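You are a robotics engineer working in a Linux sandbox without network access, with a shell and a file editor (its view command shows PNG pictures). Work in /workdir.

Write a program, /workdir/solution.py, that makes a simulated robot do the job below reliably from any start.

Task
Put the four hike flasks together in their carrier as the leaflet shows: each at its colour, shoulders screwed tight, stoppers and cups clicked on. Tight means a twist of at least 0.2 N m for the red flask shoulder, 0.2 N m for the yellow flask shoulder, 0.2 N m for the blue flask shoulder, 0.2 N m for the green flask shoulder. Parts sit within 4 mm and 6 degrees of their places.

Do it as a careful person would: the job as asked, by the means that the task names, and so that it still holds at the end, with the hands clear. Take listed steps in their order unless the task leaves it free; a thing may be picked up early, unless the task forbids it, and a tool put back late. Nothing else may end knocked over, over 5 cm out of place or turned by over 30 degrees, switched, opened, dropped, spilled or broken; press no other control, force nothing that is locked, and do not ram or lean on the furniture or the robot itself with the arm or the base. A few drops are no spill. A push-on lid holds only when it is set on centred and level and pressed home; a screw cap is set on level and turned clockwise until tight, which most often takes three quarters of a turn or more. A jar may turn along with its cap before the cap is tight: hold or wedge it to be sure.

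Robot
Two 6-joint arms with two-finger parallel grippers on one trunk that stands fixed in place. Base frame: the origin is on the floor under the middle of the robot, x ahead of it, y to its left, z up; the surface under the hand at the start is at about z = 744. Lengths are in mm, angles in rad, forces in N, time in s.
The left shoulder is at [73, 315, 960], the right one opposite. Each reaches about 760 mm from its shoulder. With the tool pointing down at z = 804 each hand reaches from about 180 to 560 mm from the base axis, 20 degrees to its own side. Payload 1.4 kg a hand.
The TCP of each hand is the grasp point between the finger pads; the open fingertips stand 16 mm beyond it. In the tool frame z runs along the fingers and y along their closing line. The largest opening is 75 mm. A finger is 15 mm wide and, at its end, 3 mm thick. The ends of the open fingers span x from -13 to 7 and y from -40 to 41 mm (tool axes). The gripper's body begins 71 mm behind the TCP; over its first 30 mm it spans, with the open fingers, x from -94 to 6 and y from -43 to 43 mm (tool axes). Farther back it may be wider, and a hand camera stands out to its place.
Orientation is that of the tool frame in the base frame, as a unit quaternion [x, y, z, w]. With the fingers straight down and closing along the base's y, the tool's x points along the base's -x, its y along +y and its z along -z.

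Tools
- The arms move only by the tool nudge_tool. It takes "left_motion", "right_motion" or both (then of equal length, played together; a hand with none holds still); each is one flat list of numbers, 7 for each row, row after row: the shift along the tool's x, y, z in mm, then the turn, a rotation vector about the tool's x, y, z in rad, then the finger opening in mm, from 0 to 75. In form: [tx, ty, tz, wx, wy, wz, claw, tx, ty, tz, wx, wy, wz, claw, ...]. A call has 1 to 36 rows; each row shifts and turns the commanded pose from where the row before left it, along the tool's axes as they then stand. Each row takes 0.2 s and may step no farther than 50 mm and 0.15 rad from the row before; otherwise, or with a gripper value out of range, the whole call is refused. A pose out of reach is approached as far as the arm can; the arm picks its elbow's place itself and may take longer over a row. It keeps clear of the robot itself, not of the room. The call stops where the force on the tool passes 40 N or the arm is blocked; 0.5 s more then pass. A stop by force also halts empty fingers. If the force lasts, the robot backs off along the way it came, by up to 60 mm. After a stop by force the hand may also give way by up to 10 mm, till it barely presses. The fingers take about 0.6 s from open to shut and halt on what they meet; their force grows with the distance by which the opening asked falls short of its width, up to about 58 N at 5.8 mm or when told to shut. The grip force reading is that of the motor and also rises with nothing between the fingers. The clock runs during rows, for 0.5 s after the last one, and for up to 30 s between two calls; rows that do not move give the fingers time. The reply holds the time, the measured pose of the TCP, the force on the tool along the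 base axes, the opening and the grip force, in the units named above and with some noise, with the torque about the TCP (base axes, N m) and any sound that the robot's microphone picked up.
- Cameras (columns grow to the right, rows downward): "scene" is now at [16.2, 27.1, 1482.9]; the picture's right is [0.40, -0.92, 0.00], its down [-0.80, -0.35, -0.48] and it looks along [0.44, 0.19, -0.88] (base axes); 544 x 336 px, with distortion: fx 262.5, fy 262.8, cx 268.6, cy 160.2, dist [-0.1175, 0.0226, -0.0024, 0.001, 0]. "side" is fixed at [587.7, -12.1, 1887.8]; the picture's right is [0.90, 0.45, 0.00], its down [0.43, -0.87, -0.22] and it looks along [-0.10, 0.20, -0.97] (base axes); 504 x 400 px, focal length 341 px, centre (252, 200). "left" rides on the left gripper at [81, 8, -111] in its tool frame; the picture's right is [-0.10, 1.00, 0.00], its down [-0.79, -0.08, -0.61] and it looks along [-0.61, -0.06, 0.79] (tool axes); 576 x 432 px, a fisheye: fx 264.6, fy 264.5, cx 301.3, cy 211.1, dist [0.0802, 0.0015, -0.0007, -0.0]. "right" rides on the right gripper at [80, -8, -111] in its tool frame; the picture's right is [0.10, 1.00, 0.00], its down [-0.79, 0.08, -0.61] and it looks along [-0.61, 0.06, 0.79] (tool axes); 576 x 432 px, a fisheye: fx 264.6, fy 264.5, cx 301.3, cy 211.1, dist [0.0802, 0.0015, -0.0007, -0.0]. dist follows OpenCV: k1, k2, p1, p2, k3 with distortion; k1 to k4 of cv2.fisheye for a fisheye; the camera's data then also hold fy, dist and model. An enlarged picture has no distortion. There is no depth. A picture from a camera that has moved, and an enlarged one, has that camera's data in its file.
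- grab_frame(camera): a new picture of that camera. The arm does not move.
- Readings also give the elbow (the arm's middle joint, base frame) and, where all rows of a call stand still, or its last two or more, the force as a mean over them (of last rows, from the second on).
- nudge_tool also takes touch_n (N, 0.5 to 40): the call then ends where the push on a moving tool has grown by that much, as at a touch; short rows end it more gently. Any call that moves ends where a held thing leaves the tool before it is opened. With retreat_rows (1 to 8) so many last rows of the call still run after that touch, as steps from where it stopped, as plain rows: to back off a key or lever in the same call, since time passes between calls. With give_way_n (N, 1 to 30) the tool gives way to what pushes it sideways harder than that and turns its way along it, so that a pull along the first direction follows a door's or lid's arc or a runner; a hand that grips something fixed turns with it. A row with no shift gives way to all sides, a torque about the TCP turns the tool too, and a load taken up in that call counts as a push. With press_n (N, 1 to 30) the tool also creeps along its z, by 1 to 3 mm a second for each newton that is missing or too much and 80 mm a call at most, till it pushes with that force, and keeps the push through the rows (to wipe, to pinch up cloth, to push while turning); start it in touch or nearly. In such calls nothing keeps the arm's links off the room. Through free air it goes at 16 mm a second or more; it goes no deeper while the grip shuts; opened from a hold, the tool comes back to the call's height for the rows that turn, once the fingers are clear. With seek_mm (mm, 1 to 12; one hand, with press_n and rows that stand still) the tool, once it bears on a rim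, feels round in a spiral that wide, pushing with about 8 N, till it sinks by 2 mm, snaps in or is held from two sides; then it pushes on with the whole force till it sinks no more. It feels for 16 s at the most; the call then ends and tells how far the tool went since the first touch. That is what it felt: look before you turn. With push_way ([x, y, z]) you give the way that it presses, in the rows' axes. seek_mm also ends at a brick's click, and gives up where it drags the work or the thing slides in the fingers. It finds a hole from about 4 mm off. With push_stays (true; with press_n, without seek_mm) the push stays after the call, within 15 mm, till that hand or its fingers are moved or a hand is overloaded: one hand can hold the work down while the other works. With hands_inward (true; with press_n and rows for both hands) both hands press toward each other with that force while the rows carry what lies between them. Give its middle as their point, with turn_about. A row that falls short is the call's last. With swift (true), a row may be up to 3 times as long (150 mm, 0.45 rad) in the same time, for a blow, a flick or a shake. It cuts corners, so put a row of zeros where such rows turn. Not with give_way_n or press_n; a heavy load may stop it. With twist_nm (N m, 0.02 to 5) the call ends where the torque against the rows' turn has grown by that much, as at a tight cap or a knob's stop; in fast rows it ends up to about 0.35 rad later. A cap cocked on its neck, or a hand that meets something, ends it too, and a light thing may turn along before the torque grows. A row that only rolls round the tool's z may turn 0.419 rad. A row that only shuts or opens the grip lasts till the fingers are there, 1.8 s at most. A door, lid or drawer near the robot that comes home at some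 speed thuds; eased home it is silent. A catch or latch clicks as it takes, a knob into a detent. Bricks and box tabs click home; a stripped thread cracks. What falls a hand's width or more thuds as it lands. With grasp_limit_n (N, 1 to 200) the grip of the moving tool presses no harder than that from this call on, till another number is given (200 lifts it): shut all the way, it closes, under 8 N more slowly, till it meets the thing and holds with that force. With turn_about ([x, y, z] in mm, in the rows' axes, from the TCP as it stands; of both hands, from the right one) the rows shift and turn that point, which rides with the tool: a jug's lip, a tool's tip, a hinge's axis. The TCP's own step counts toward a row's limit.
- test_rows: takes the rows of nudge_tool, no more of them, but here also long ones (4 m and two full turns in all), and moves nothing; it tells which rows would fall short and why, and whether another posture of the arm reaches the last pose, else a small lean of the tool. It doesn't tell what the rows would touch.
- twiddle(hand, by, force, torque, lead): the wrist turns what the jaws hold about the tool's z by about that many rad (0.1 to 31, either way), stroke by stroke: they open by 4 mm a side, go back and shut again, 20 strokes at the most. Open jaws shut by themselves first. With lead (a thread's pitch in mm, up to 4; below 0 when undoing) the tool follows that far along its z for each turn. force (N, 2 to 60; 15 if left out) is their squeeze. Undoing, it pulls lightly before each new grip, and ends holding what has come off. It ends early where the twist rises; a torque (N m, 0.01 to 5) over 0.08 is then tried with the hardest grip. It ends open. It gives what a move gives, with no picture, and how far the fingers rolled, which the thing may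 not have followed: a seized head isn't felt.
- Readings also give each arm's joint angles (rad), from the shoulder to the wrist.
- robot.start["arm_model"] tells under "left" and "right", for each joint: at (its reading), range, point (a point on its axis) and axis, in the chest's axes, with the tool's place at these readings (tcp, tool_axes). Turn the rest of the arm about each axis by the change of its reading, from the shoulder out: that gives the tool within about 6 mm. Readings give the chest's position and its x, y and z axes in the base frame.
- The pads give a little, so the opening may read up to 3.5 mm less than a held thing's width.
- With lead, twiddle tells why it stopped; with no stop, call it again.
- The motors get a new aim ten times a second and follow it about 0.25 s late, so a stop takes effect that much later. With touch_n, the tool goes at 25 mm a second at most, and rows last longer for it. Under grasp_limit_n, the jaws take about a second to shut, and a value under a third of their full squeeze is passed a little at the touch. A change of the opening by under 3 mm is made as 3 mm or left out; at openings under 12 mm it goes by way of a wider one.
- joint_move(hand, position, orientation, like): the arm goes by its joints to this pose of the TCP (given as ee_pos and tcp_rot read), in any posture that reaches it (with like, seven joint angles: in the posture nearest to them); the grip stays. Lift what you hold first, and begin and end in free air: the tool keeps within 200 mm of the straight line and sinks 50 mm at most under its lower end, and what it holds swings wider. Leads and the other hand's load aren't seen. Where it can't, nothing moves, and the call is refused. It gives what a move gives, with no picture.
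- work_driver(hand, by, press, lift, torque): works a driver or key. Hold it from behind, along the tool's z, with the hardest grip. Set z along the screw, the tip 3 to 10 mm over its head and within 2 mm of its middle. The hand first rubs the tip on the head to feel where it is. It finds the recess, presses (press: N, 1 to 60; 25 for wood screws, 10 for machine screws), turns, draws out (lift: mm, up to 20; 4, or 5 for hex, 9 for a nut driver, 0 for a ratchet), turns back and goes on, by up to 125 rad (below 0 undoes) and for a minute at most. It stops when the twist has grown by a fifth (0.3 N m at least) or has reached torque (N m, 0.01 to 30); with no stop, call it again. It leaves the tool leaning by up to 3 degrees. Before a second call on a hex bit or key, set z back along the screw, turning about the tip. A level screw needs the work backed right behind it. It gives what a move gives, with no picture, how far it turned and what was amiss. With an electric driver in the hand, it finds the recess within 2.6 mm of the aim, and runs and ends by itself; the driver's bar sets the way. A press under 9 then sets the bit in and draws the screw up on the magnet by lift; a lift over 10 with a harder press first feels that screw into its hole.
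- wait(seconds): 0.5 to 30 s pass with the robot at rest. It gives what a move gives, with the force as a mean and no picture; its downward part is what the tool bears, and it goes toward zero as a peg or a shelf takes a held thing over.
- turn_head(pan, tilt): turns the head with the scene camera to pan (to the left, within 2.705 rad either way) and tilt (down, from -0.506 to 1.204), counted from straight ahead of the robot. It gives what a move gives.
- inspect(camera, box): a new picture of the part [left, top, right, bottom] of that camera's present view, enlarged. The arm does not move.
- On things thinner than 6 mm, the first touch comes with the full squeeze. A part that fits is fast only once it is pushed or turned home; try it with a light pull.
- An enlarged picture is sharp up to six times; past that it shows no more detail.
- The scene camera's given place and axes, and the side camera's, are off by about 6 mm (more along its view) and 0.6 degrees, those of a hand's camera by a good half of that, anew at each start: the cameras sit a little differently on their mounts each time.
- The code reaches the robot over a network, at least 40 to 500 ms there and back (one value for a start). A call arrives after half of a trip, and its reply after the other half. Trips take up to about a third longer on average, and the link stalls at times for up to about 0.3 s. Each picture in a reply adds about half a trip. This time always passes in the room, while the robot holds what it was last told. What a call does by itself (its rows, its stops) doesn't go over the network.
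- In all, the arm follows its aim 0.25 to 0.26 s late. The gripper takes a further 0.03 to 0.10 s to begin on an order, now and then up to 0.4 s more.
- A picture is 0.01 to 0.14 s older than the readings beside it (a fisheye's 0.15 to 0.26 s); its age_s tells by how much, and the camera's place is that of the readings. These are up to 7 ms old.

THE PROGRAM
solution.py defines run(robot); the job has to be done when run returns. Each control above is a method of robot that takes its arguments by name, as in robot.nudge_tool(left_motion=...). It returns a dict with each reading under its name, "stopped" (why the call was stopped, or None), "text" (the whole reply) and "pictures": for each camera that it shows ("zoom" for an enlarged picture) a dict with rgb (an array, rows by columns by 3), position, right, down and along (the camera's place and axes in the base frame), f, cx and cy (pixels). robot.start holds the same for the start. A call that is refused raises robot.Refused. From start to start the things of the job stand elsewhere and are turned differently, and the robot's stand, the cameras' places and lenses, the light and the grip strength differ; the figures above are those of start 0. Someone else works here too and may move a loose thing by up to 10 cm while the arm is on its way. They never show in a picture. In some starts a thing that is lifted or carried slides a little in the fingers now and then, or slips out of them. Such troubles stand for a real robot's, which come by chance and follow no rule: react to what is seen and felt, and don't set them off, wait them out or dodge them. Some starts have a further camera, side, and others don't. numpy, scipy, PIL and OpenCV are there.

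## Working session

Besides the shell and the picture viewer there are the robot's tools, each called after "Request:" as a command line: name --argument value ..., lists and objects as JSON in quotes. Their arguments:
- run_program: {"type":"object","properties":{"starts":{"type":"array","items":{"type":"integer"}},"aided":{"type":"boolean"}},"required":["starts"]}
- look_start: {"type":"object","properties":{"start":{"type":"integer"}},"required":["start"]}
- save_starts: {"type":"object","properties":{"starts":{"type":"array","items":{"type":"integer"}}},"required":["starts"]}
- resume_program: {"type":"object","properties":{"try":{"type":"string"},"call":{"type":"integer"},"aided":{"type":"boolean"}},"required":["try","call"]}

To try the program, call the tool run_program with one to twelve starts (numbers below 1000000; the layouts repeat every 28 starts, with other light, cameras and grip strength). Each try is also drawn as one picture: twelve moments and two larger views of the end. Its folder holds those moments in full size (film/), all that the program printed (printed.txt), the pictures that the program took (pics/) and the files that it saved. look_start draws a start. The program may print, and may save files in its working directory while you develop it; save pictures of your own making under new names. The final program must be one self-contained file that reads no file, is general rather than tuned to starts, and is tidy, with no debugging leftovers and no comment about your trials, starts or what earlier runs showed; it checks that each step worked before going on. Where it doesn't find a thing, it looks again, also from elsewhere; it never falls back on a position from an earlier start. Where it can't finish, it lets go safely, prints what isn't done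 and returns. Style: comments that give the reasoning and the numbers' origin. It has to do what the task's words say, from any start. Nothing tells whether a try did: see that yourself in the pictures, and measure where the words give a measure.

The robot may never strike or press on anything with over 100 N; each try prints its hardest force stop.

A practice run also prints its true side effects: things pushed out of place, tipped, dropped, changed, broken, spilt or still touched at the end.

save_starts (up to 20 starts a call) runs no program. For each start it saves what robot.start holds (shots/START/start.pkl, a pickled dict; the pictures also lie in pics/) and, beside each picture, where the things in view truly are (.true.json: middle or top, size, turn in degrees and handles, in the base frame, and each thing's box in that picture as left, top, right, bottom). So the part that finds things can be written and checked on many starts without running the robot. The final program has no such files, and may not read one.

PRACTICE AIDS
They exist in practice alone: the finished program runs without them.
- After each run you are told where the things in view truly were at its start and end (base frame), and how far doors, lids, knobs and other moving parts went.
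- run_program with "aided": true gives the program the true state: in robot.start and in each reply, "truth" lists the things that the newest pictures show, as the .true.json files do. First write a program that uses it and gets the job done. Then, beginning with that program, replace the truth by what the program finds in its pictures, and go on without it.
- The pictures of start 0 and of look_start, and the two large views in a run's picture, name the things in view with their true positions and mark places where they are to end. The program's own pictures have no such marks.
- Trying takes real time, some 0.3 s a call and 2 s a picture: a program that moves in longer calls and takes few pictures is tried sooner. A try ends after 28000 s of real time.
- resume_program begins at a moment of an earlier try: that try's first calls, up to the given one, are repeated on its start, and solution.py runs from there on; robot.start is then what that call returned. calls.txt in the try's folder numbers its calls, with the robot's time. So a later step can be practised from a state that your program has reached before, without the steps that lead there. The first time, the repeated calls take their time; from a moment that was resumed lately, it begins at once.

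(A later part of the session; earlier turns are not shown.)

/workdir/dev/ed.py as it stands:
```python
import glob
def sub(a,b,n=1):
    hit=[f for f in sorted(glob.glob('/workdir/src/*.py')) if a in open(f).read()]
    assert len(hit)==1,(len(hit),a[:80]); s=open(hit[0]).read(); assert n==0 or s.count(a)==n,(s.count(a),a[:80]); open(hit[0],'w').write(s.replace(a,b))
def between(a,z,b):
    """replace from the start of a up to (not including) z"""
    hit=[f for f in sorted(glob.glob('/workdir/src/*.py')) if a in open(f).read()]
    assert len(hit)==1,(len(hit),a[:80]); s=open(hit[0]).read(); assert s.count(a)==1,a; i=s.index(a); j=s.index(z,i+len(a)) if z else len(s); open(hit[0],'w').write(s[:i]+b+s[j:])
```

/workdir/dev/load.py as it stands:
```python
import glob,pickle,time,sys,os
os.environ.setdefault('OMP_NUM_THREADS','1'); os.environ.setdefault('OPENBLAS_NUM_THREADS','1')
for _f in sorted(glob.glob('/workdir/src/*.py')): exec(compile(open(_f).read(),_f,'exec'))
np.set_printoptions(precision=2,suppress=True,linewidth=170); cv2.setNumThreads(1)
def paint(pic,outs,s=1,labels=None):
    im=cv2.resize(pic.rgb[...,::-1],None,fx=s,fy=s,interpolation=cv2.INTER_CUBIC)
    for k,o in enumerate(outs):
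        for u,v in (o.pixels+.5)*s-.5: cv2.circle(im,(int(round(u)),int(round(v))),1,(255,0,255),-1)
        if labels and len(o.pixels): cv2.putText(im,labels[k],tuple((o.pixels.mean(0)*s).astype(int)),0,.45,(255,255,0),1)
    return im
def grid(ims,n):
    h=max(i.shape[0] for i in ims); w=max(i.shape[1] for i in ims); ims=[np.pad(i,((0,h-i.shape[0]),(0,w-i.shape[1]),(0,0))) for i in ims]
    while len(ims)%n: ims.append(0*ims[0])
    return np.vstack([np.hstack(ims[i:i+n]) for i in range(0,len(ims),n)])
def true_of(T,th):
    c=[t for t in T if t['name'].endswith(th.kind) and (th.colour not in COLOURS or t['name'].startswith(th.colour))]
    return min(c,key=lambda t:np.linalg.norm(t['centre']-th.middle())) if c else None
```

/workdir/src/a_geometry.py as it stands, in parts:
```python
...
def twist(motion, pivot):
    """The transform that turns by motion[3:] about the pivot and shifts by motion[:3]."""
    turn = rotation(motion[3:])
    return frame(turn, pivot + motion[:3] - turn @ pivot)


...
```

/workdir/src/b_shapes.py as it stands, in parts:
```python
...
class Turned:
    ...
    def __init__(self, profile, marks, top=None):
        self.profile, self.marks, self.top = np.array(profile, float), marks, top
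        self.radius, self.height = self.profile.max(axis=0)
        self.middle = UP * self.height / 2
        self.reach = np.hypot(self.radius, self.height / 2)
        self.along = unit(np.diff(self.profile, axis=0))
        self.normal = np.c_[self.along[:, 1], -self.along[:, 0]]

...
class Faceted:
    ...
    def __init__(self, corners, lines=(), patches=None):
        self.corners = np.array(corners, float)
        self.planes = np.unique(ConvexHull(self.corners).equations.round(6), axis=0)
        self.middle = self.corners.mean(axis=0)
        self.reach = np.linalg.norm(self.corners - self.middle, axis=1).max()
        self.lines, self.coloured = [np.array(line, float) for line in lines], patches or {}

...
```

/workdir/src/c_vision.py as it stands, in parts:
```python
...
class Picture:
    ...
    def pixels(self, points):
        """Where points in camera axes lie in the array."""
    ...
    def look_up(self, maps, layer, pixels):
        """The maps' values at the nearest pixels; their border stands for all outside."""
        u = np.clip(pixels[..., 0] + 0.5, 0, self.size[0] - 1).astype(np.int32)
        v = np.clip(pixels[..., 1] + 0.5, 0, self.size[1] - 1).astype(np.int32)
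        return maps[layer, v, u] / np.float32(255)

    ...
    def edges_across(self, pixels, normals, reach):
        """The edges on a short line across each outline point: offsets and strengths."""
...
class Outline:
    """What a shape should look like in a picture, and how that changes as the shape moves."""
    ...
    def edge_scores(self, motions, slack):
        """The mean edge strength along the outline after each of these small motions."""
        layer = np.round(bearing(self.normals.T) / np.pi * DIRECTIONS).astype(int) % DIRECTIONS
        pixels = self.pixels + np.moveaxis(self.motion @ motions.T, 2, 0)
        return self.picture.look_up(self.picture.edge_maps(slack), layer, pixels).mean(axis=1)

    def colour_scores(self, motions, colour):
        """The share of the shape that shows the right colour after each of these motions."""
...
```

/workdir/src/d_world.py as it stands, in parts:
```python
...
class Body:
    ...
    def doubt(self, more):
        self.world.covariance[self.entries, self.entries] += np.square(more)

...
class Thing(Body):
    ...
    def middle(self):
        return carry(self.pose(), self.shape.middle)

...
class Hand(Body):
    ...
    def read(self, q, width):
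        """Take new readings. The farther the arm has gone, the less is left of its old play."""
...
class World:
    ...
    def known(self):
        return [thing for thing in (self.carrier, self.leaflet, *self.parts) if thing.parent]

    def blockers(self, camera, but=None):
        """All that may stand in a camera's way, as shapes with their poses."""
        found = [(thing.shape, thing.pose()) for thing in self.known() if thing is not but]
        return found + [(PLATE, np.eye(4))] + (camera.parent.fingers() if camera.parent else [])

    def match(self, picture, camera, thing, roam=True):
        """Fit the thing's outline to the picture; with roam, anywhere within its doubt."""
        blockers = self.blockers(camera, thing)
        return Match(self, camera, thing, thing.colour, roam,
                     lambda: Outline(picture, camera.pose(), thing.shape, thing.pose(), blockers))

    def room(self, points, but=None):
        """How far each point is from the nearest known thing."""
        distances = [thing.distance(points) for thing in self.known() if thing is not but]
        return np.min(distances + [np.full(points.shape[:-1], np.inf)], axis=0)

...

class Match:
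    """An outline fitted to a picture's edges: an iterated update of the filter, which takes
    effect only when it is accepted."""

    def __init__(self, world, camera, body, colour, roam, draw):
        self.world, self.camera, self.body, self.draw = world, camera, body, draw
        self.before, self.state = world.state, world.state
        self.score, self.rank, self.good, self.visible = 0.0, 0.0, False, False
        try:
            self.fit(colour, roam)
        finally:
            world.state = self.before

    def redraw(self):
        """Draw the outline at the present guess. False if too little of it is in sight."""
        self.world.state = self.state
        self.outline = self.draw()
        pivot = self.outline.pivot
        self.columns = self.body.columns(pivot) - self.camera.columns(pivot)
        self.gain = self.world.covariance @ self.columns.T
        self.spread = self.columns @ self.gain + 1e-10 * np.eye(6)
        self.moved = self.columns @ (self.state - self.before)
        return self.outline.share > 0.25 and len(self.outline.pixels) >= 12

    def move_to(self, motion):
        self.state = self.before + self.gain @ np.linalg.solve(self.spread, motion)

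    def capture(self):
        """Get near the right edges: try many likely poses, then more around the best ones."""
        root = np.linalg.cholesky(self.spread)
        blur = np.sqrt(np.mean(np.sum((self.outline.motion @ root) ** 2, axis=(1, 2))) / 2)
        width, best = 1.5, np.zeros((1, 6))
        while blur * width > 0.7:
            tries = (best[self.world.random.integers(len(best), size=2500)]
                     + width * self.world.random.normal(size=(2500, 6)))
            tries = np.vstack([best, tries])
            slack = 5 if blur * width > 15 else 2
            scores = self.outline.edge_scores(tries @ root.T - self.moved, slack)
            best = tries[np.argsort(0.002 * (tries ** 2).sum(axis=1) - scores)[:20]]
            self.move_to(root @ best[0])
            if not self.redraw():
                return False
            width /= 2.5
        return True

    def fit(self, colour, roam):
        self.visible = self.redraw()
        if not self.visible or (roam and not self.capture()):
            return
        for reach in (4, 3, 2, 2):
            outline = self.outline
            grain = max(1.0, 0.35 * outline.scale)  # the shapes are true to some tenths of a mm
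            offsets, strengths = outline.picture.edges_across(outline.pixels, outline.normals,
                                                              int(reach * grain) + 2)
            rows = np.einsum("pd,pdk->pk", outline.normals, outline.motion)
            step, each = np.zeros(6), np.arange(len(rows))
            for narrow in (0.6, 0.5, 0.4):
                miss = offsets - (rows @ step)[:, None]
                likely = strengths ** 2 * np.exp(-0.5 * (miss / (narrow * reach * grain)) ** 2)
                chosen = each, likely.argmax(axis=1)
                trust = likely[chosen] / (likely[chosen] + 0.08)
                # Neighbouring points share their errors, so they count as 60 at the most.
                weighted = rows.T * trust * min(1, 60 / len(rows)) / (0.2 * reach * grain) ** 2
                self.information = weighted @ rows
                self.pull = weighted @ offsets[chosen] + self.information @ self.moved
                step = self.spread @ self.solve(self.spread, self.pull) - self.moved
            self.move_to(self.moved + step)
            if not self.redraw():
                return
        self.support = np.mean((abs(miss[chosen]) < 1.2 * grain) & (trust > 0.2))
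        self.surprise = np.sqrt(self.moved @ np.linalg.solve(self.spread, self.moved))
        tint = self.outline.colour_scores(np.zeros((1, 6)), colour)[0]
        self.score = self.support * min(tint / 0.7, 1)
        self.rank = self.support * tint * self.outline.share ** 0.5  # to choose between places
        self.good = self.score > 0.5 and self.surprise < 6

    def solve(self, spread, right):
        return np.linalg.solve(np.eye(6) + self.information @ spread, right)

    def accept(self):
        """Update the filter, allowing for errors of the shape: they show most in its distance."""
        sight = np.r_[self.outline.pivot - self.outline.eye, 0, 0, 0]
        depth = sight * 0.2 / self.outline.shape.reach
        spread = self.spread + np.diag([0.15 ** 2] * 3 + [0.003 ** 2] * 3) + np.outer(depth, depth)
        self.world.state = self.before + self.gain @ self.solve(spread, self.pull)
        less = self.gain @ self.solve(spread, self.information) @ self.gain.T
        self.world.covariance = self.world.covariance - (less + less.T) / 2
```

```bash
cd /workdir && python - <<'EOF'
exec(open('dev/ed.py').read())
between("    def match(self, picture","    def room(",'''    def match(self, picture, camera, thing, roam=True):
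        return Match(picture, camera, thing, self.blockers(camera, thing), roam)

''')
between("class Match:",None,'''class Match:
    """A thing's outline fitted to a picture: an iterated update of the filter, which takes
    effect only when it is accepted. With roam, the thing may be anywhere within its doubt."""

    def __init__(self, picture, camera, thing, blockers, roam):
        self.picture, self.camera, self.thing, self.blockers = picture, camera, thing, blockers
        self.world = thing.world
        self.before = self.state = self.world.state
        self.flaw = np.zeros(6)  # the part of the thing's motion that is put down to errors
        self.score = self.rank = 0.0
        self.good = False
        self.visible = self.redraw()
        if self.visible and (not roam or self.capture()):
            self.fit()
        self.world.state = self.before

    def relative(self, thing, pivot):
        return thing.columns(pivot) - self.camera.columns(pivot)

    def redraw(self):
        """Draw the outline at the present guess. False if too little of it is in sight."""
        self.world.state, thing = self.state, self.thing
        pose = twist(self.flaw, thing.middle()) @ thing.pose()
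        outline = Outline(self.picture, self.camera.pose(), thing.shape, pose, self.blockers)
        # Blur and lens shift an edge by some 0.4 px, the shapes are off by some 0.15 mm.
        # That also errs the thing's size, and so its distance, and its turn.
        error = np.hypot(0.4 / outline.scale, 0.15)
        depth = np.r_[outline.pivot - outline.eye, 0, 0, 0] * error / thing.shape.width
        turn = 2 * error / thing.shape.reach
        self.noise = np.diag([error ** 2] * 3 + [turn ** 2] * 3) + np.outer(depth, depth)
        columns = self.relative(thing, outline.pivot)
        self.outline, self.gain = outline, self.world.covariance @ columns.T
        self.spread = columns @ self.gain + self.noise
        self.moved = columns @ (self.state - self.before) + self.flaw
        return outline.share > 0.25 and len(outline.pixels) >= 12

    def move_to(self, motion):
        weights = np.linalg.solve(self.spread, motion)
        self.state, self.flaw = self.before + self.gain @ weights, self.noise @ weights
        return self.redraw()

    def capture(self):
        """Get near the right edges: try many likely poses, then more around the best ones."""
        values, vectors = np.linalg.eigh(self.spread - self.noise)
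        root = vectors * np.sqrt(np.maximum(values, 0))
        blur = np.sqrt(np.mean(np.sum((self.outline.motion @ root) ** 2, axis=(1, 2))) / 2)
        width, best, random = 1.5, np.zeros((1, 6)), self.world.random
        while blur * width > 0.7:
            tries = best[random.integers(len(best), size=3000)]
            tries = np.vstack([best, tries + width * random.normal(size=tries.shape)])
            motions, slack = tries @ root.T - self.moved, 5 if blur * width > 15 else 2
            scores = (self.outline.edge_scores(motions, slack)
                      + 0.3 * self.outline.colour_scores(motions, self.thing.colour))
            if self.thing is self.world.carrier and blur * width > 6 * self.outline.scale:
                scores += 3 * self.company_scores(motions, slack)
            best = tries[np.argsort(0.002 * (tries ** 2).sum(axis=1) - scores)[:20]]
            if not self.move_to(root @ best[0]):
                return False
            width /= 2.5
        return True

    def company_scores(self, motions, slack):
        """While the camera's own pose is in doubt, all other things in view help to find it."""
        scores = [np.zeros(len(motions))]
        for other in self.world.known():
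            outline = Outline(self.picture, self.camera.pose(), other.shape, other.pose(), (), 8)
            if outline.share > 0.5:
                along = self.relative(other, outline.pivot) @ self.gain @ np.linalg.inv(self.spread)
                scores.append(outline.edge_scores(motions @ along.T, slack))
        return np.mean(scores, axis=0)

    def fit(self):
        """Draw each outline point to the likeliest edge across it, in ever narrower bands."""
        for reach in (4, 3, 2, 2):
            outline = self.outline
            grain = max(1.0, 0.35 * outline.scale)  # in a close view, 0.35 mm count as a pixel
            offsets, strengths = self.picture.edges_across(outline.pixels, outline.normals,
                                                           int(reach * grain) + 2)
            rows = np.einsum("pd,pdk->pk", outline.normals, outline.motion)
            step, each = np.zeros(6), np.arange(len(rows))
            for narrow in (0.6, 0.5, 0.4):
                miss = offsets - (rows @ step)[:, None]
                likely = strengths ** 2 * np.exp(-0.5 * (miss / (narrow * reach * grain)) ** 2)
                chosen = each, likely.argmax(axis=1)
                trust = likely[chosen] / (likely[chosen] + 0.08)
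                # Neighbouring points share their errors, so they count as 60 at the most.
                weighted = rows.T * trust * min(1, 60 / len(rows)) / (0.2 * reach * grain) ** 2
                self.information = weighted @ rows
                self.blend = np.linalg.inv(np.eye(6) + self.information @ self.spread)
                pull = weighted @ offsets[chosen] + self.information @ self.moved
                step = self.spread @ self.blend @ pull - self.moved
            if not self.move_to(self.moved + step):
                return
        support = np.mean((abs(miss[chosen]) < 1.2 * grain) & (trust > 0.2))
        tint = self.outline.colour_scores(np.zeros((1, 6)), self.thing.colour)[0]
        self.surprise = np.sqrt(self.moved @ np.linalg.solve(self.spread, self.moved))
        self.score = support * min(tint / 0.7, 1)
        self.rank = support * tint * self.outline.share ** 0.5  # to choose between places
        self.good = self.score > 0.5 and self.surprise < 6

    def accept(self):
        less = self.gain @ self.blend @ self.information @ self.gain.T
        self.world.state = self.state
        self.world.covariance = self.world.covariance - (less + less.T) / 2


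''')
sub("        self.reach = np.hypot(self.radius, self.height / 2)\n","        self.reach, self.width = np.hypot(self.radius, self.height / 2), self.radius\n")
sub("self.reach = np.linalg.norm(self.corners - self.middle, axis=1).max()","self.reach = self.width = np.linalg.norm(self.corners - self.middle, axis=1).max()")
sub('''        """The maps' values at the nearest pixels; their border stands for all outside."""
        u = np.clip(pixels[..., 0] + 0.5, 0, self.size[0] - 1).astype(np.int32)
        v = np.clip(pixels[..., 1] + 0.5, 0, self.size[1] - 1).astype(np.int32)
        return maps[layer, v, u] / np.float32(255)''','''        """The maps' values at the nearest pixels, from 0 to 1; outside the picture 0.2."""
        u, v = np.moveaxis((pixels + 0.5).astype(np.int32), -1, 0)
        inside = (u >= 0) & (u < self.size[0]) & (v >= 0) & (v < self.size[1])
        return np.where(inside, maps[layer, v * inside, u * inside], 51) / np.float32(255)''')
for f in ('t1','t2'):
    s=open(f'dev/{f}.py').read().replace('m.body','m.thing'); open(f'dev/{f}.py','w').write(s)
EOF
python dev/t1.py 7 1 2 4 5 6 > /tmp/o1 & python dev/t1.py 8 9 10 11 12 13 > /tmp/o2; wait; cat /tmp/o1 /tmp/o2 | grep  'start\|ca[0-9]' | grep -v 'missing \[\]\| 16 \[' | cut -c1-165
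python dev/t2.py 7 1 2 4 5 6 > /tmp/o1 & python dev/t2.py 8 9 10 11 12 13 > /tmp/o2; wait; cat /tmp/o1 /tmp/o2
```

```text
7 7s 18/19(5.4) 13/18(5.8) 15/15(5.0) 14/17(4.4) 16/17(4.9) 13/17(3.5) 13/17(5.0) 3/6(4.8) 6/8(3.0) [-1.7  0.4  1.7] [5.4 2.9 0.7] ca0.48/0.9 ca0.00/0.5 ca0.55/1.0 li0.62/0.8 li0.00/0.0 st0.45/0.3
1 7s 17/19(3.9) 13/15(3.9) 15/17(5.6) 18/20(4.4) 14/17(3.1) 16/18(4.3) 20/21(5.2) 11/12(5.1) 8/12(3.0) [-5.6  5.3  1.9] [2.8 2.3 0.6] st0.75/1.0 cu0.24/1.0 li0.48/1.0 st0.84/1.0 ca0.33/0.9 st0.83/1.0
2 7s 16/18(3.9) 10/15(4.5) 15/15(4.4) 18/19(5.5) 16/19(4.9) 18/19(4.6) 18/20(4.4) 10/10(4.9) 11/12(5.0) [  8.5 -15.7   1.3] [10.   4.8  0.4] ca0.37/0.8 ca0.71/0.3 ca0.34/1.0 ca0.17/1.0 ca0.00/0.5 st0.34/0.5
4 7s 18/18(4.0) 14/15(5.4) 14/18(4.6) 18/19(4.9) 17/19(4.4) 18/19(4.4) 18/20(3.9) 7/7(4.0) 8/9(5.4) [-12.6   6.5  -1.9] [5.1 2.9 0.4] ca0.08/0.6 ca0.00/0.2 li0.10/1.0 sh0.85/1.0 sh0.70/1.0 sh0.77/1.0
5 7s 15/18(3.8) 12/14(4.1) 12/17(5.0) 4/21(5.5) 10/16(4.8) 12/18(4.5) 14/20(5.9) 7/8(4.0) 9/11(3.6) [ 3.8 -6.  16.4] [12.2  5.9  1. ] ca0.00/0.0 li0.57/0.9 st0.46/0.7 st0.48/1.0 cu0.50/1.0 li0.64/0.9
6 7s 17/20(4.4) 13/16(5.4) 17/18(5.5) 16/19(4.8) 13/17(4.3) 13/19(4.3) 15/20(5.8) 5/8(5.5) 9/12(3.3) [  4.7  14.7 -10.7] [6.1 4.2 0.3] ca0.05/0.3 ca0.00/0.1 st0.32/0.4 li0.24/0.9 sh0.00/0.2 st0.15/1.0
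8 7s 17/18(5.2) 15/16(4.7) 14/15(4.8) 21/21(5.1) 16/17(4.9) 17/18(5.9) 17/19(5.3) 5/9(4.8) 7/9(3.4) [ 0.4  5.  -2. ] [5.3 2.7 0.4] st0.50/0.9 sh0.00/0.2 sh0.75/1.0 ca0.10/1.0 li0.60/1.0 ca0.22/1.0
9 7s 18/19(4.9) 8/13(5.4) 13/18(4.9) 8/18(4.6) 10/18(5.6) 12/19(5.3) 10/18(5.0) 5/9(4.8) 4/12(5.0) [ 6.5 -9.8 13. ] [8.8 9.1 0.7] ca0.48/0.6 ca0.47/1.0 ca0.00/0.6 li0.81/0.6 st0.10/1.0 cu0.93/1.0
10 7s 16/19(5.1) 14/15(3.9) 13/16(4.0) 20/20(5.0) 17/19(4.1) 19/20(4.5) 18/21(3.8) 13/14(2.8) 9/10(5.1) [-3.7 16.3  0.9] [10.   4.4  0.6] ca0.30/0.5 ca0.00/0.2 sh0.00/0.2 ca0.00/0.2 li0.47/0.5 sh0.11/1.0
11 7s 17/19(4.4) 6/14(4.4) 13/15(4.3) 12/18(5.4) 15/18(5.2) 6/20(5.0) 7/19(5.9) 3/11(5.4) 2/11(4.3) [ 10.8 -13.3  17.4] [0. 0. 0.] ca0.35/0.6 ca0.65/0.8 ca0.23/0.9 ca0.09/1.0 st0.00/0.0 st0.48/0.9
12 7s 19/19(5.2) 13/16(5.2) 8/15(5.8) 14/19(5.6) 12/18(5.6) 12/19(5.5) 10/17(4.8) 6/10(5.8) 1/9(4.7) [nan nan nan] [nan nan nan] ca0.00/0.2 ca0.38/1.0 st0.04/1.0 ca0.00/0.0 sh0.00/0.0 sh0.78/0.9
13 7s 19/20(4.3) 13/15(5.3) 16/18(4.8) 16/19(3.4) 15/15(3.5) 7/20(4.5) 4/19(3.8) 3/9(5.9) 1/11(3.8) [ 0.8  2.2 -3.6] [ 8.7 10.   0.4] cu1.00/1.0 ca0.41/0.8 ca0.20/0.6 sh0.09/0.5 cu1.00/1.0 li0.73/1.0/workdir/src/d_world.py:282: RuntimeWarning: invalid value encountered in sqrt
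  self.surprise = np.sqrt(self.moved @ np.linalg.solve(self.spread, self.moved))
/workdir/src/d_world.py:282: RuntimeWarning: invalid value encountered in sqrt
  self.surprise = np.sqrt(self.moved @ np.linalg.solve(self.spread, self.moved))
/workdir/src/d_world.py:282: RuntimeWarning: invalid value encountered in sqrt
  self.surprise = np.sqrt(self.moved @ np.linalg.solve(self.spread, self.moved))
/workdir/src/d_world.py:282: RuntimeWarning: invalid value encountered in sqrt
  self.surprise = np.sqrt(self.moved @ np.linalg.solve(self.spread, self.moved))
/workdir/dev/t2.py:22: RuntimeWarning: invalid value encountered in sqrt
  pickle.dump([(p,inverse(h.pose())@h.camera.pose(),h.side,np.sqrt(np.diag(w.covariance))[h.camera.entries]) for p,h in FI],open(f'/tmp/f{s}.pkl','wb'))
/workdir/dev/t2.py:22: RuntimeWarning: invalid value encountered in sqrt
  pickle.dump([(p,inverse(h.pose())@h.camera.pose(),h.side,np.sqrt(np.diag(w.covariance))[h.camera.entries]) for p,h in FI],open(f'/tmp/f{s}.pkl','wb'))
/workdir/dev/t2.py:21: RuntimeWarning: Mean of empty slice.
  print(s,'%.0fs'%(time.time()-t0),*txt,E.mean(0).round(1),E.std(0).round(1),*bad[:6]); cv2.imwrite(f'pics/c{s}.png',grid(ims,3))
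numpy/_core/_methods.py:136: RuntimeWarning: invalid value encountered in divide
  ret = um.true_divide(
numpy/_core/_methods.py:222: RuntimeWarning: Degrees of freedom <= 0 for slice
  ret = _var(a, axis=axis, dtype=dtype, out=out, ddof=ddof,
numpy/_core/_methods.py:180: RuntimeWarning: invalid value encountered in divide
  arrmean = um.true_divide(arrmean, div, out=arrmean,
numpy/_core/_methods.py:211: RuntimeWarning: invalid value encountered in divide
  ret = um.true_divide(
```

```bash
cd /workdir && ls -la . src dev && wc -l src/*.py && cat src/a_geometry.py src/b_shapes.py
```

```text
.:
total 40
drwxr-xr-x  8 agent agent 4096 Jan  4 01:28 .
drwxr-xr-x 22 root  root  4096 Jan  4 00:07 ..
drwxr-xr-x  2 agent agent 4096 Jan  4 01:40 dev
drwxr-xr-x  2 agent agent 4096 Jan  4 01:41 pics
drwxr-xr-x 32 agent agent 4096 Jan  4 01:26 runs
drwxr-xr-x 16 agent agent 4096 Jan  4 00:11 shots
-rw-r--r--  1 agent agent 5243 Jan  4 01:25 solution.py
drwxr-xr-x  2 agent agent 4096 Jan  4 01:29 src
drwxr-xr-x  3 agent agent 4096 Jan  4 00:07 start0

dev:
total 3324
drwxr-xr-x 2 agent agent   4096 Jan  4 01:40 .
drwxr-xr-x 8 agent agent   4096 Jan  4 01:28 ..
-rw-r--r-- 1 agent agent   1085 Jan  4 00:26 a1.py
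-rw-r--r-- 1 agent agent    528 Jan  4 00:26 a2.py
-rw-r--r-- 1 agent agent   1491 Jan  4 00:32 a3.py
-rw-r--r-- 1 agent agent   1211 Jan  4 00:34 a4.py
-rw-r--r-- 1 agent agent   1345 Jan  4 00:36 a5.py
-rw-r--r-- 1 agent agent   1232 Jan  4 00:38 a6.py
-rw-r--r-- 1 agent agent  80730 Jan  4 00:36 cal.pkl
-rw-r--r-- 1 agent agent   1241 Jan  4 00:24 e1.py
-rw-r--r-- 1 agent agent    839 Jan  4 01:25 e10.py
-rw-r--r-- 1 agent agent   1006 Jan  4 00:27 e2.py
-rw-r--r-- 1 agent agent    855 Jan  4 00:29 e3.py
-rw-r--r-- 1 agent agent    635 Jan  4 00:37 e4.py
-rw-r--r-- 1 agent agent   1371 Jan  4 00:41 e5.py
-rw-r--r-- 1 agent agent    897 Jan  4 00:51 e6.py
-rw-r--r-- 1 agent agent    684 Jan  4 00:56 e7.py
-rw-r--r-- 1 agent agent   1084 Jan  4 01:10 e8.py
-rw-r--r-- 1 agent agent   1037 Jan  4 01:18 e9.py
-rw-r--r-- 1 agent agent    613 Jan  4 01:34 ed.py
-rw-r--r-- 1 agent agent   2909 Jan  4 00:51 exp2.py
-rw-r--r-- 1 agent agent   2623 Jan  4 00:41 exp_base.py
-rw-r--r-- 1 agent agent   1781 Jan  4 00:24 kin.py
-rw-r--r-- 1 agent agent   1647 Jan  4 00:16 kin0.py
-rw-r--r-- 1 agent agent   1187 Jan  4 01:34 load.py
-rw-r--r-- 1 agent agent    659 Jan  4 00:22 mont.py
-rw-r--r-- 1 agent agent    136 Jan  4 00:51 show.sh
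-rw-r--r-- 1 agent agent   2056 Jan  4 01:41 t1.py
-rw-r--r-- 1 agent agent   1724 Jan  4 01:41 t2.py
-rw-r--r-- 1 agent agent   9115 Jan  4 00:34 vis0.py
-rw-r--r-- 1 agent agent 265615 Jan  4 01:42 w1.pkl
-rw-r--r-- 1 agent agent 265615 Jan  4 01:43 w10.pkl
-rw-r--r-- 1 agent agent 265615 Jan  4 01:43 w11.pkl
-rw-r--r-- 1 agent agent 265615 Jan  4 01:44 w12.pkl
-rw-r--r-- 1 agent agent 265615 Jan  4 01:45 w13.pkl
-rw-r--r-- 1 agent agent 265615 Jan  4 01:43 w2.pkl
-rw-r--r-- 1 agent agent 265615 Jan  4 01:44 w4.pkl
-rw-r--r-- 1 agent agent 265615 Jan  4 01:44 w5.pkl
-rw-r--r-- 1 agent agent 265615 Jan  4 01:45 w6.pkl
-rw-r--r-- 1 agent agent 265615 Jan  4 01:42 w7.pkl
-rw-r--r-- 1 agent agent 265615 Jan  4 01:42 w8.pkl
-rw-r--r-- 1 agent agent 265615 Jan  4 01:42 w9.pkl

src:
total 56
drwxr-xr-x 2 agent agent  4096 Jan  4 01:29 .
drwxr-xr-x 8 agent agent  4096 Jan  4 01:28 ..
-rw-r--r-- 1 agent agent  5074 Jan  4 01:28 a_geometry.py
-rw-r--r-- 1 agent agent  9650 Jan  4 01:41 b_shapes.py
-rw-r--r-- 1 agent agent 10263 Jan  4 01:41 c_vision.py
-rw-r--r-- 1 agent agent 14576 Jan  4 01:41 d_world.py
  142 src/a_geometry.py
  189 src/b_shapes.py
  187 src/c_vision.py
  292 src/d_world.py
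  810 total
"""Put four flasks together in their carrier: cases, liners, shoulders, stoppers, cups.

The head camera finds all parts by their outlines. The hand cameras then measure each part
and its seat from close by; one Kalman filter joins all these pictures and so also learns
how far the arms truly are from their readings. Lengths are in mm, angles in rad.
"""
import itertools

import cv2
import numpy as np
from scipy.spatial import ConvexHull
from scipy.spatial.transform import Rotation

# ---------------------------------------------------------------------------- geometry

UP = np.array([0.0, 0.0, 1.0])


def unit(v):
    v = np.asarray(v, float)
    return v / (np.linalg.norm(v, axis=-1, keepdims=True) + 1e-12)


def rotation(vector):
    return Rotation.from_rotvec(vector).as_matrix()


def rotation_vector(matrix):
    return Rotation.from_matrix(matrix).as_rotvec()


def about(axis, angle):
    """Rotation about the x (0), y (1) or z (2) axis."""
    i, j = (axis + 1) % 3, (axis + 2) % 3
    matrix = np.eye(3)
    matrix[i, i] = matrix[j, j] = np.cos(angle)
    matrix[j, i] = np.sin(angle)
    matrix[i, j] = -matrix[j, i]
    return matrix


def frame(turn=np.eye(3), place=(0, 0, 0)):
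    pose = np.eye(4)
    pose[:3, :3], pose[:3, 3] = turn, place
    return pose


def inverse(pose):
    return frame(pose[:3, :3].T, -pose[:3, :3].T @ pose[:3, 3])


def carry(pose, points):
    return np.asarray(points) @ pose[:3, :3].T + pose[:3, 3]


def shifted(pose, by):
    return frame(pose[:3, :3], pose[:3, 3] + by)


def twist(motion, pivot):
    """The transform that turns by motion[3:] about the pivot and shifts by motion[:3]."""
    turn = rotation(motion[3:])
    return frame(turn, pivot + motion[:3] - turn @ pivot)


def spun(pose, angle, pivot):
    """The pose, turned about the vertical through the pivot."""
    turn = about(2, angle)
    return frame(turn, pivot - turn @ pivot) @ pose


def twist_columns(axes, origins, pivot):
    """How turns about these axes shift and turn a body, taken at the pivot: 6 x n."""
    return np.vstack([np.cross(axes, pivot - origins).T, axes.T])


def bearing(vector):
    return np.arctan2(vector[1], vector[0])


# ---------------------------------------------------------------------------- kinematics

# Link lengths and joint ranges, from the robot's arm model. Joint 1 turns the arm's plane,
# joints 2 to 4 bend in that plane, and joints 5 and 6 cross at the wrist.
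ARM_BASE = {"left": np.array([60.0, 300.0, 960.0]), "right": np.array([60.0, -300.0, 960.0])}
SHOULDER_OUT, UPPER_ARM, WRIST_LINK = 20.0, 264.0, 74.0
FOREARM = np.array([-60.0, 0.0, 245.0])
WRIST_TO_TCP = np.array([44.0, 0.0, 166.3])
JOINT_MIN = np.array([-2.58, -1.535, 0.035, -1.535, -1.535, -2.059])
JOINT_MAX = np.array([2.58, 2.059, 3.054, 1.535, 1.535, 2.059])
STRAIGHT_ELBOW = np.arctan2(-FOREARM[0], FOREARM[2])


def tool_pose(place, heading, tilt):
    """Fingers closing level, and pointing down but for a tilt out toward the heading."""
    return frame(about(2, heading) @ about(1, np.pi - tilt), place)


def forward(side, q):
    """The tool's pose, and each joint's axis with a point on it."""
    plane = about(2, q[0])
    upper = plane @ about(1, q[1])
    fore = upper @ about(1, q[2])
    link = fore @ about(1, q[3])
    tool = link @ about(0, q[4]) @ about(2, q[5])
    shoulder = ARM_BASE[side] + SHOULDER_OUT * plane[:, 0]
    elbow = shoulder + UPPER_ARM * upper[:, 2]
    fourth = elbow + fore @ FOREARM
    wrist = fourth + WRIST_LINK * link[:, 2]
    axes = np.array([UP, plane[:, 1], plane[:, 1], plane[:, 1], link[:, 0], tool[:, 2]])
    origins = np.array([ARM_BASE[side], shoulder, elbow, fourth, wrist, wrist])
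    return frame(tool, wrist + tool @ WRIST_TO_TCP), axes, origins


def jacobian(side, q, pivot):
    _, axes, origins = forward(side, q)
    return twist_columns(axes, origins, pivot)


def backward(side, pose):
    """The joint angles for a tool pose, and the least room that they leave to a limit.

    The room is below zero for a pose out of reach. A nearly straight elbow counts as a
    limit, as the tool can hardly be steered along the arm there.
    """
    wrist = carry(pose, -WRIST_TO_TCP) - ARM_BASE[side]
    first = bearing(wrist)
    m = about(2, -first) @ pose[:3, :3]
    pitch = (np.arctan2(m[0, 2], m[2, 2]) + np.pi / 2) % (2 * np.pi) - np.pi / 2
    out = np.hypot(wrist[0], wrist[1]) - SHOULDER_OUT - WRIST_LINK * np.sin(pitch)
    high = wrist[2] - WRIST_LINK * np.cos(pitch)
    fore = np.linalg.norm(FOREARM)
    cosine = (out ** 2 + high ** 2 - UPPER_ARM ** 2 - fore ** 2) / (2 * UPPER_ARM * fore)
    bend = np.arccos(np.clip(cosine, -1, 1))
    second = np.arctan2(out, high) - np.arctan2(fore * np.sin(bend),
                                                UPPER_ARM + fore * np.cos(bend))
    third = bend + STRAIGHT_ELBOW
    q = np.array([first, second, third, pitch - second - third,
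                  -np.arcsin(np.clip(m[1, 2], -1, 1)), np.arctan2(m[1, 0], m[1, 1])])
    return q, min((q - JOINT_MIN).min(), (JOINT_MAX - q).min(), (bend - 0.15) / 3)


# ---------------------------------------------------------------------------- shapes

COLOURS = ("red", "yellow", "blue", "green")


def circle(radius, height, angles):
    """Points on a level circle about the z axis, and their tangents."""
    c, s = np.cos(angles), np.sin(angles)
    return np.c_[radius * c, radius * s, 0 * c + height], np.c_[-s, c, 0 * c]


class Turned:
    """A solid of revolution. Its profile of (radius, height) runs up the outside and back
    down the inside; marks are the profile's corners that show as edges from the front too,
    and top is how the middle of its top looks, where that tells it from other things."""

    def __init__(self, profile, marks, top=None):
        self.profile, self.marks, self.top = np.array(profile, float), marks, top
        self.radius, self.height = self.profile.max(axis=0)
        self.middle = UP * self.height / 2
        self.reach, self.width = np.hypot(self.radius, self.height / 2), self.radius
        self.along = unit(np.diff(self.profile, axis=0))
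        self.normal = np.c_[self.along[:, 1], -self.along[:, 0]]

    def distance(self, points):
        """How far points are from the cylinder around the shape."""
        out = np.hypot(points[..., 0], points[..., 1]) - self.radius
        over = abs(points[..., 2] - self.height / 2) - self.height / 2
        return np.where(np.minimum(out, over) > 0, np.hypot(out, over), np.maximum(out, over))

    def hides(self, points, eye):
        """Whether the sight line from each point to the eye crosses a cone of the profile."""
        length = np.linalg.norm(eye - points, axis=1)
        way = (eye - points) / length[:, None]
        start, step = self.profile[:-1], np.diff(self.profile, axis=0)
        rise = np.where(abs(step[:, 1:]) < 0.02, 0.02, step[:, 1:])
        slope = step[:, :1] / rise
        r0, r1 = start[:, :1] + slope * (points[:, 2] - start[:, 1:]), slope * way[:, 2]
        a = (way[:, :2] ** 2).sum(1) - r1 ** 2 + 1e-12
        b = (points[:, :2] * way[:, :2]).sum(1) - r0 * r1
        square = b * b - a * ((points[:, :2] ** 2).sum(1) - r0 ** 2)
        hidden = np.zeros(len(points), bool)
        for sign in (-1, 1):
            t = (sign * np.sqrt(np.maximum(square, 0)) - b) / a
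            share = (points[:, 2] + t * way[:, 2] - start[:, 1:]) / rise
            hidden |= ((square > 0) & (t > 0.7) & (t < length) & (abs(share - 0.5) <= 0.5)).any(0)
        return hidden

    def contour(self, eye, step):
        """Points and tangents of the silhouette and the marks, about a step apart."""
        away, toward = np.hypot(eye[0], eye[1]) + 1e-6, bearing(eye)
        pieces = []
        for i, (corner, along, normal) in enumerate(zip(self.profile, self.along, self.normal)):
            side = self.profile[i + 1] - corner
            count = int(round(np.linalg.norm(side) / step))
            if normal[0] > 0.05 and count:
                cosine = (corner[0] - normal[1] * (eye[2] - corner[1]) / normal[0]) / away
                line = corner + np.outer((np.arange(count) + 0.5) / count, side)
                for sign in (-1, 1) if abs(cosine) < 1 else ():
                    plane = np.array([about(2, toward + sign * np.arccos(cosine))[:, 0], UP])
                    pieces.append((line @ plane, np.tile(along @ plane, (count, 1))))
            if i and corner[0] > 0:
                angles = np.arange(0, 2 * np.pi, step / corner[0])
                before, after = [n[0] * (away * np.cos(angles) - corner[0])
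                                 + n[1] * (eye[2] - corner[1]) > 0
                                 for n in self.normal[i - 1:i + 1]]
                convex = self.normal[i - 1] @ along < 0
                shows = ((before != after) & convex) | (before & after & (i in self.marks))
                pieces.append(circle(*corner, angles[shows] + toward))
        return [np.vstack(part) for part in zip(*pieces)]

    def patches(self, eye, colour):
        """Points of the outside that face the eye, under the colour that they should show."""
        heights = np.linspace(0.1, 0.95, 6) * self.height
        top = self.profile[:, 1].argmax()
        radii = np.interp(heights, self.profile[2:top + 1, 1], self.profile[2:top + 1, 0])
        angles = bearing(eye) + np.linspace(-1.0, 1.0, 5)
        found = {colour: np.vstack([circle(r - 2, z, angles)[0] for r, z in zip(radii, heights)])}
        if self.top and eye[2] - self.height > 0.2 * np.hypot(eye[0], eye[1]):
            found[self.top] = circle(7, self.height, np.arange(6.0))[0]
        return found


class Faceted:
    """A convex solid with lines on it that show as edges, and coloured patches."""

    def __init__(self, corners, lines=(), patches=None):
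        self.corners = np.array(corners, float)
        self.planes = np.unique(ConvexHull(self.corners).equations.round(6), axis=0)
        self.middle = self.corners.mean(axis=0)
        self.reach = self.width = np.linalg.norm(self.corners - self.middle, axis=1).max()
        self.lines, self.coloured = [np.array(line, float) for line in lines], patches or {}

    def distance(self, points):
        """How far points are outside the farthest face: their distance, or a bit less."""
        return (points @ self.planes[:, :3].T + self.planes[:, 3]).max(axis=-1)

    def hides(self, points, eye):
        out = points @ self.planes[:, :3].T + self.planes[:, 3] + 0.3
        rate = (eye - points) @ self.planes[:, :3].T + 1e-9
        enters = np.where(rate < 0, -out / rate, 0).max(axis=1)
        return enters < np.where(rate > 0, -out / rate, 1).min(axis=1)

    def contour(self, eye, step):
        points, tangents = [], []
        for line in self.lines:
            sides = np.diff(line, axis=0)
            run = np.r_[0, np.cumsum(np.linalg.norm(sides, axis=1))]
            at = np.arange(min(step, run[-1]) / 2, run[-1], step)
            which = np.searchsorted(run, at) - 1
            tangents.append(unit(sides[which]))
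            points.append(line[which] + (at - run[which])[:, None] * tangents[-1])
        return np.vstack(points), np.vstack(tangents)

    def patches(self, eye, colour):
        return self.coloured


def box(*spans):
    return list(itertools.product(*spans))


# All sizes below were measured on enlarged pictures of the parts and of the gripper.
WELLS = {colour: np.array([-120.0 + 80 * i, 10.0, 7.0]) for i, colour in enumerate(COLOURS)}


class Carrier(Faceted):
    """The wooden block: four wells of radius 30.5 with a 2 mm chamfer, a label before each."""

    def __init__(self):
        def loop(xs, first, second):
            return [(xs[i], *(first, second)[j])
                    for i, j in ((0, 0), (1, 0), (1, 1), (0, 1), (0, 0))]
        lines, labels = [loop((-165, 165), (-54, 40), (54, 40))], {}
        for colour, (x, _, _) in WELLS.items():
            lines.append(loop((x - 28, x + 28), (-49.5, 40.3), (-28.5, 40.3)))
            lines.append(loop((x - 28, x + 28), (-54.3, 10), (-54.3, 30)))
            labels[colour] = np.array(box(x + np.linspace(-24, 24, 5), (-46.5, -31.5), [40.3]))
        # The solid ends below the chamfers, so that it does not hide their lower edges.
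        super().__init__(box((-165, 165), (-54, 54), (0, 38)), lines, labels)

    def contour(self, eye, step):
        pieces = [super().contour(eye, 1.5 * step)]
        out, tangents = circle(1.0, 0.0, np.arange(0, 2 * np.pi, step / 32.5))
        for x, y, _ in WELLS.values():
            rim = np.array([x, y, 40]) + 32.5 * out
            faces_eye = ((eye - rim) * (UP - out)).sum(axis=1) > 0
            pieces.append((rim - 2 * faces_eye[:, None] * (out + UP), tangents))
        return [np.vstack(part) for part in zip(*pieces)]


def leaflet_board():
    """The leaning board, with its foot along y: its edges and the rules of its 4 x 2 panels."""
    lean = about(1, 0.54)
    lines = [[(0, -212, z), (0, 212, z)] for z in (0, 139, 271.5, 302)]
    lines += [[(0, y, 8), (0, y, 271)] for y in (-212, -101.5, 0, 101.5, 212)]
    corners = box((0, 4), (-212, 212), (0, 302))
    return Faceted(np.array(corners) @ lean.T, np.array(lines, float) @ lean.T)


def finger(sign):
    """A finger in tool axes, with its pad in the plane y = 0; its lines are the tip's outline."""
    corners = [(x, sign * y, z) for x, z, thick in
               ((8.5, 17.5, 4.5), (-8, 17.5, 4.5), (-66, -42, 22), (10, -62, 30))
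               for y in (-1, thick)]
    outline = [(-6, 0, 16), (7, 0, 16), (7, sign * 3, 16), (7, sign * 10, -10)]
    return Faceted(corners, [outline])


SHAPES = {
    "case": Turned([(0, 0), (27.5, 0), (29.75, 2.5), (29.75, 112), (26.6, 112), (26.6, 125),
                    (24.2, 125.4), (24.2, 3), (0, 3)], marks=[6]),
    "liner": Turned([(0, 0), (20, 0), (22.2, 1.5), (23, 4), (23, 116), (15.5, 128),
                     (15.5, 145.6), (12.5, 145.6), (12.5, 3), (0, 3)], marks=[7], top="dark"),
    "shoulder": Turned([(27, 14), (27, 0), (29.85, 0), (29.85, 16.5), (26.25, 16.5),
                        (26.25, 26.5), (19.7, 40), (16.5, 40), (16.5, 32), (27, 14)],
                       marks=[1, 7]),
    "stopper": Turned([(0, 0), (9.5, 0), (11.7, 4), (11.8, 7), (11.8, 11), (11.7, 15),
                       (15.5, 15), (15.7, 29), (14.3, 30.4), (0, 30.4)],
                      marks=[3, 4, 8], top="white"),
    "cup": Turned([(25.5, 44), (27, 0), (29.75, 0), (29.7, 9), (28.3, 43.8), (25.8, 47),
                   (0, 47)], marks=[1]),
    "carrier": Carrier(),
    "leaflet": leaflet_board(),
}
FINGERS = {sign: finger(sign) for sign in (-1, 1)}
PLATE = Faceted(box((-80, 160), (-430, 430), (700, 863)))  # the arms are mounted on it
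```

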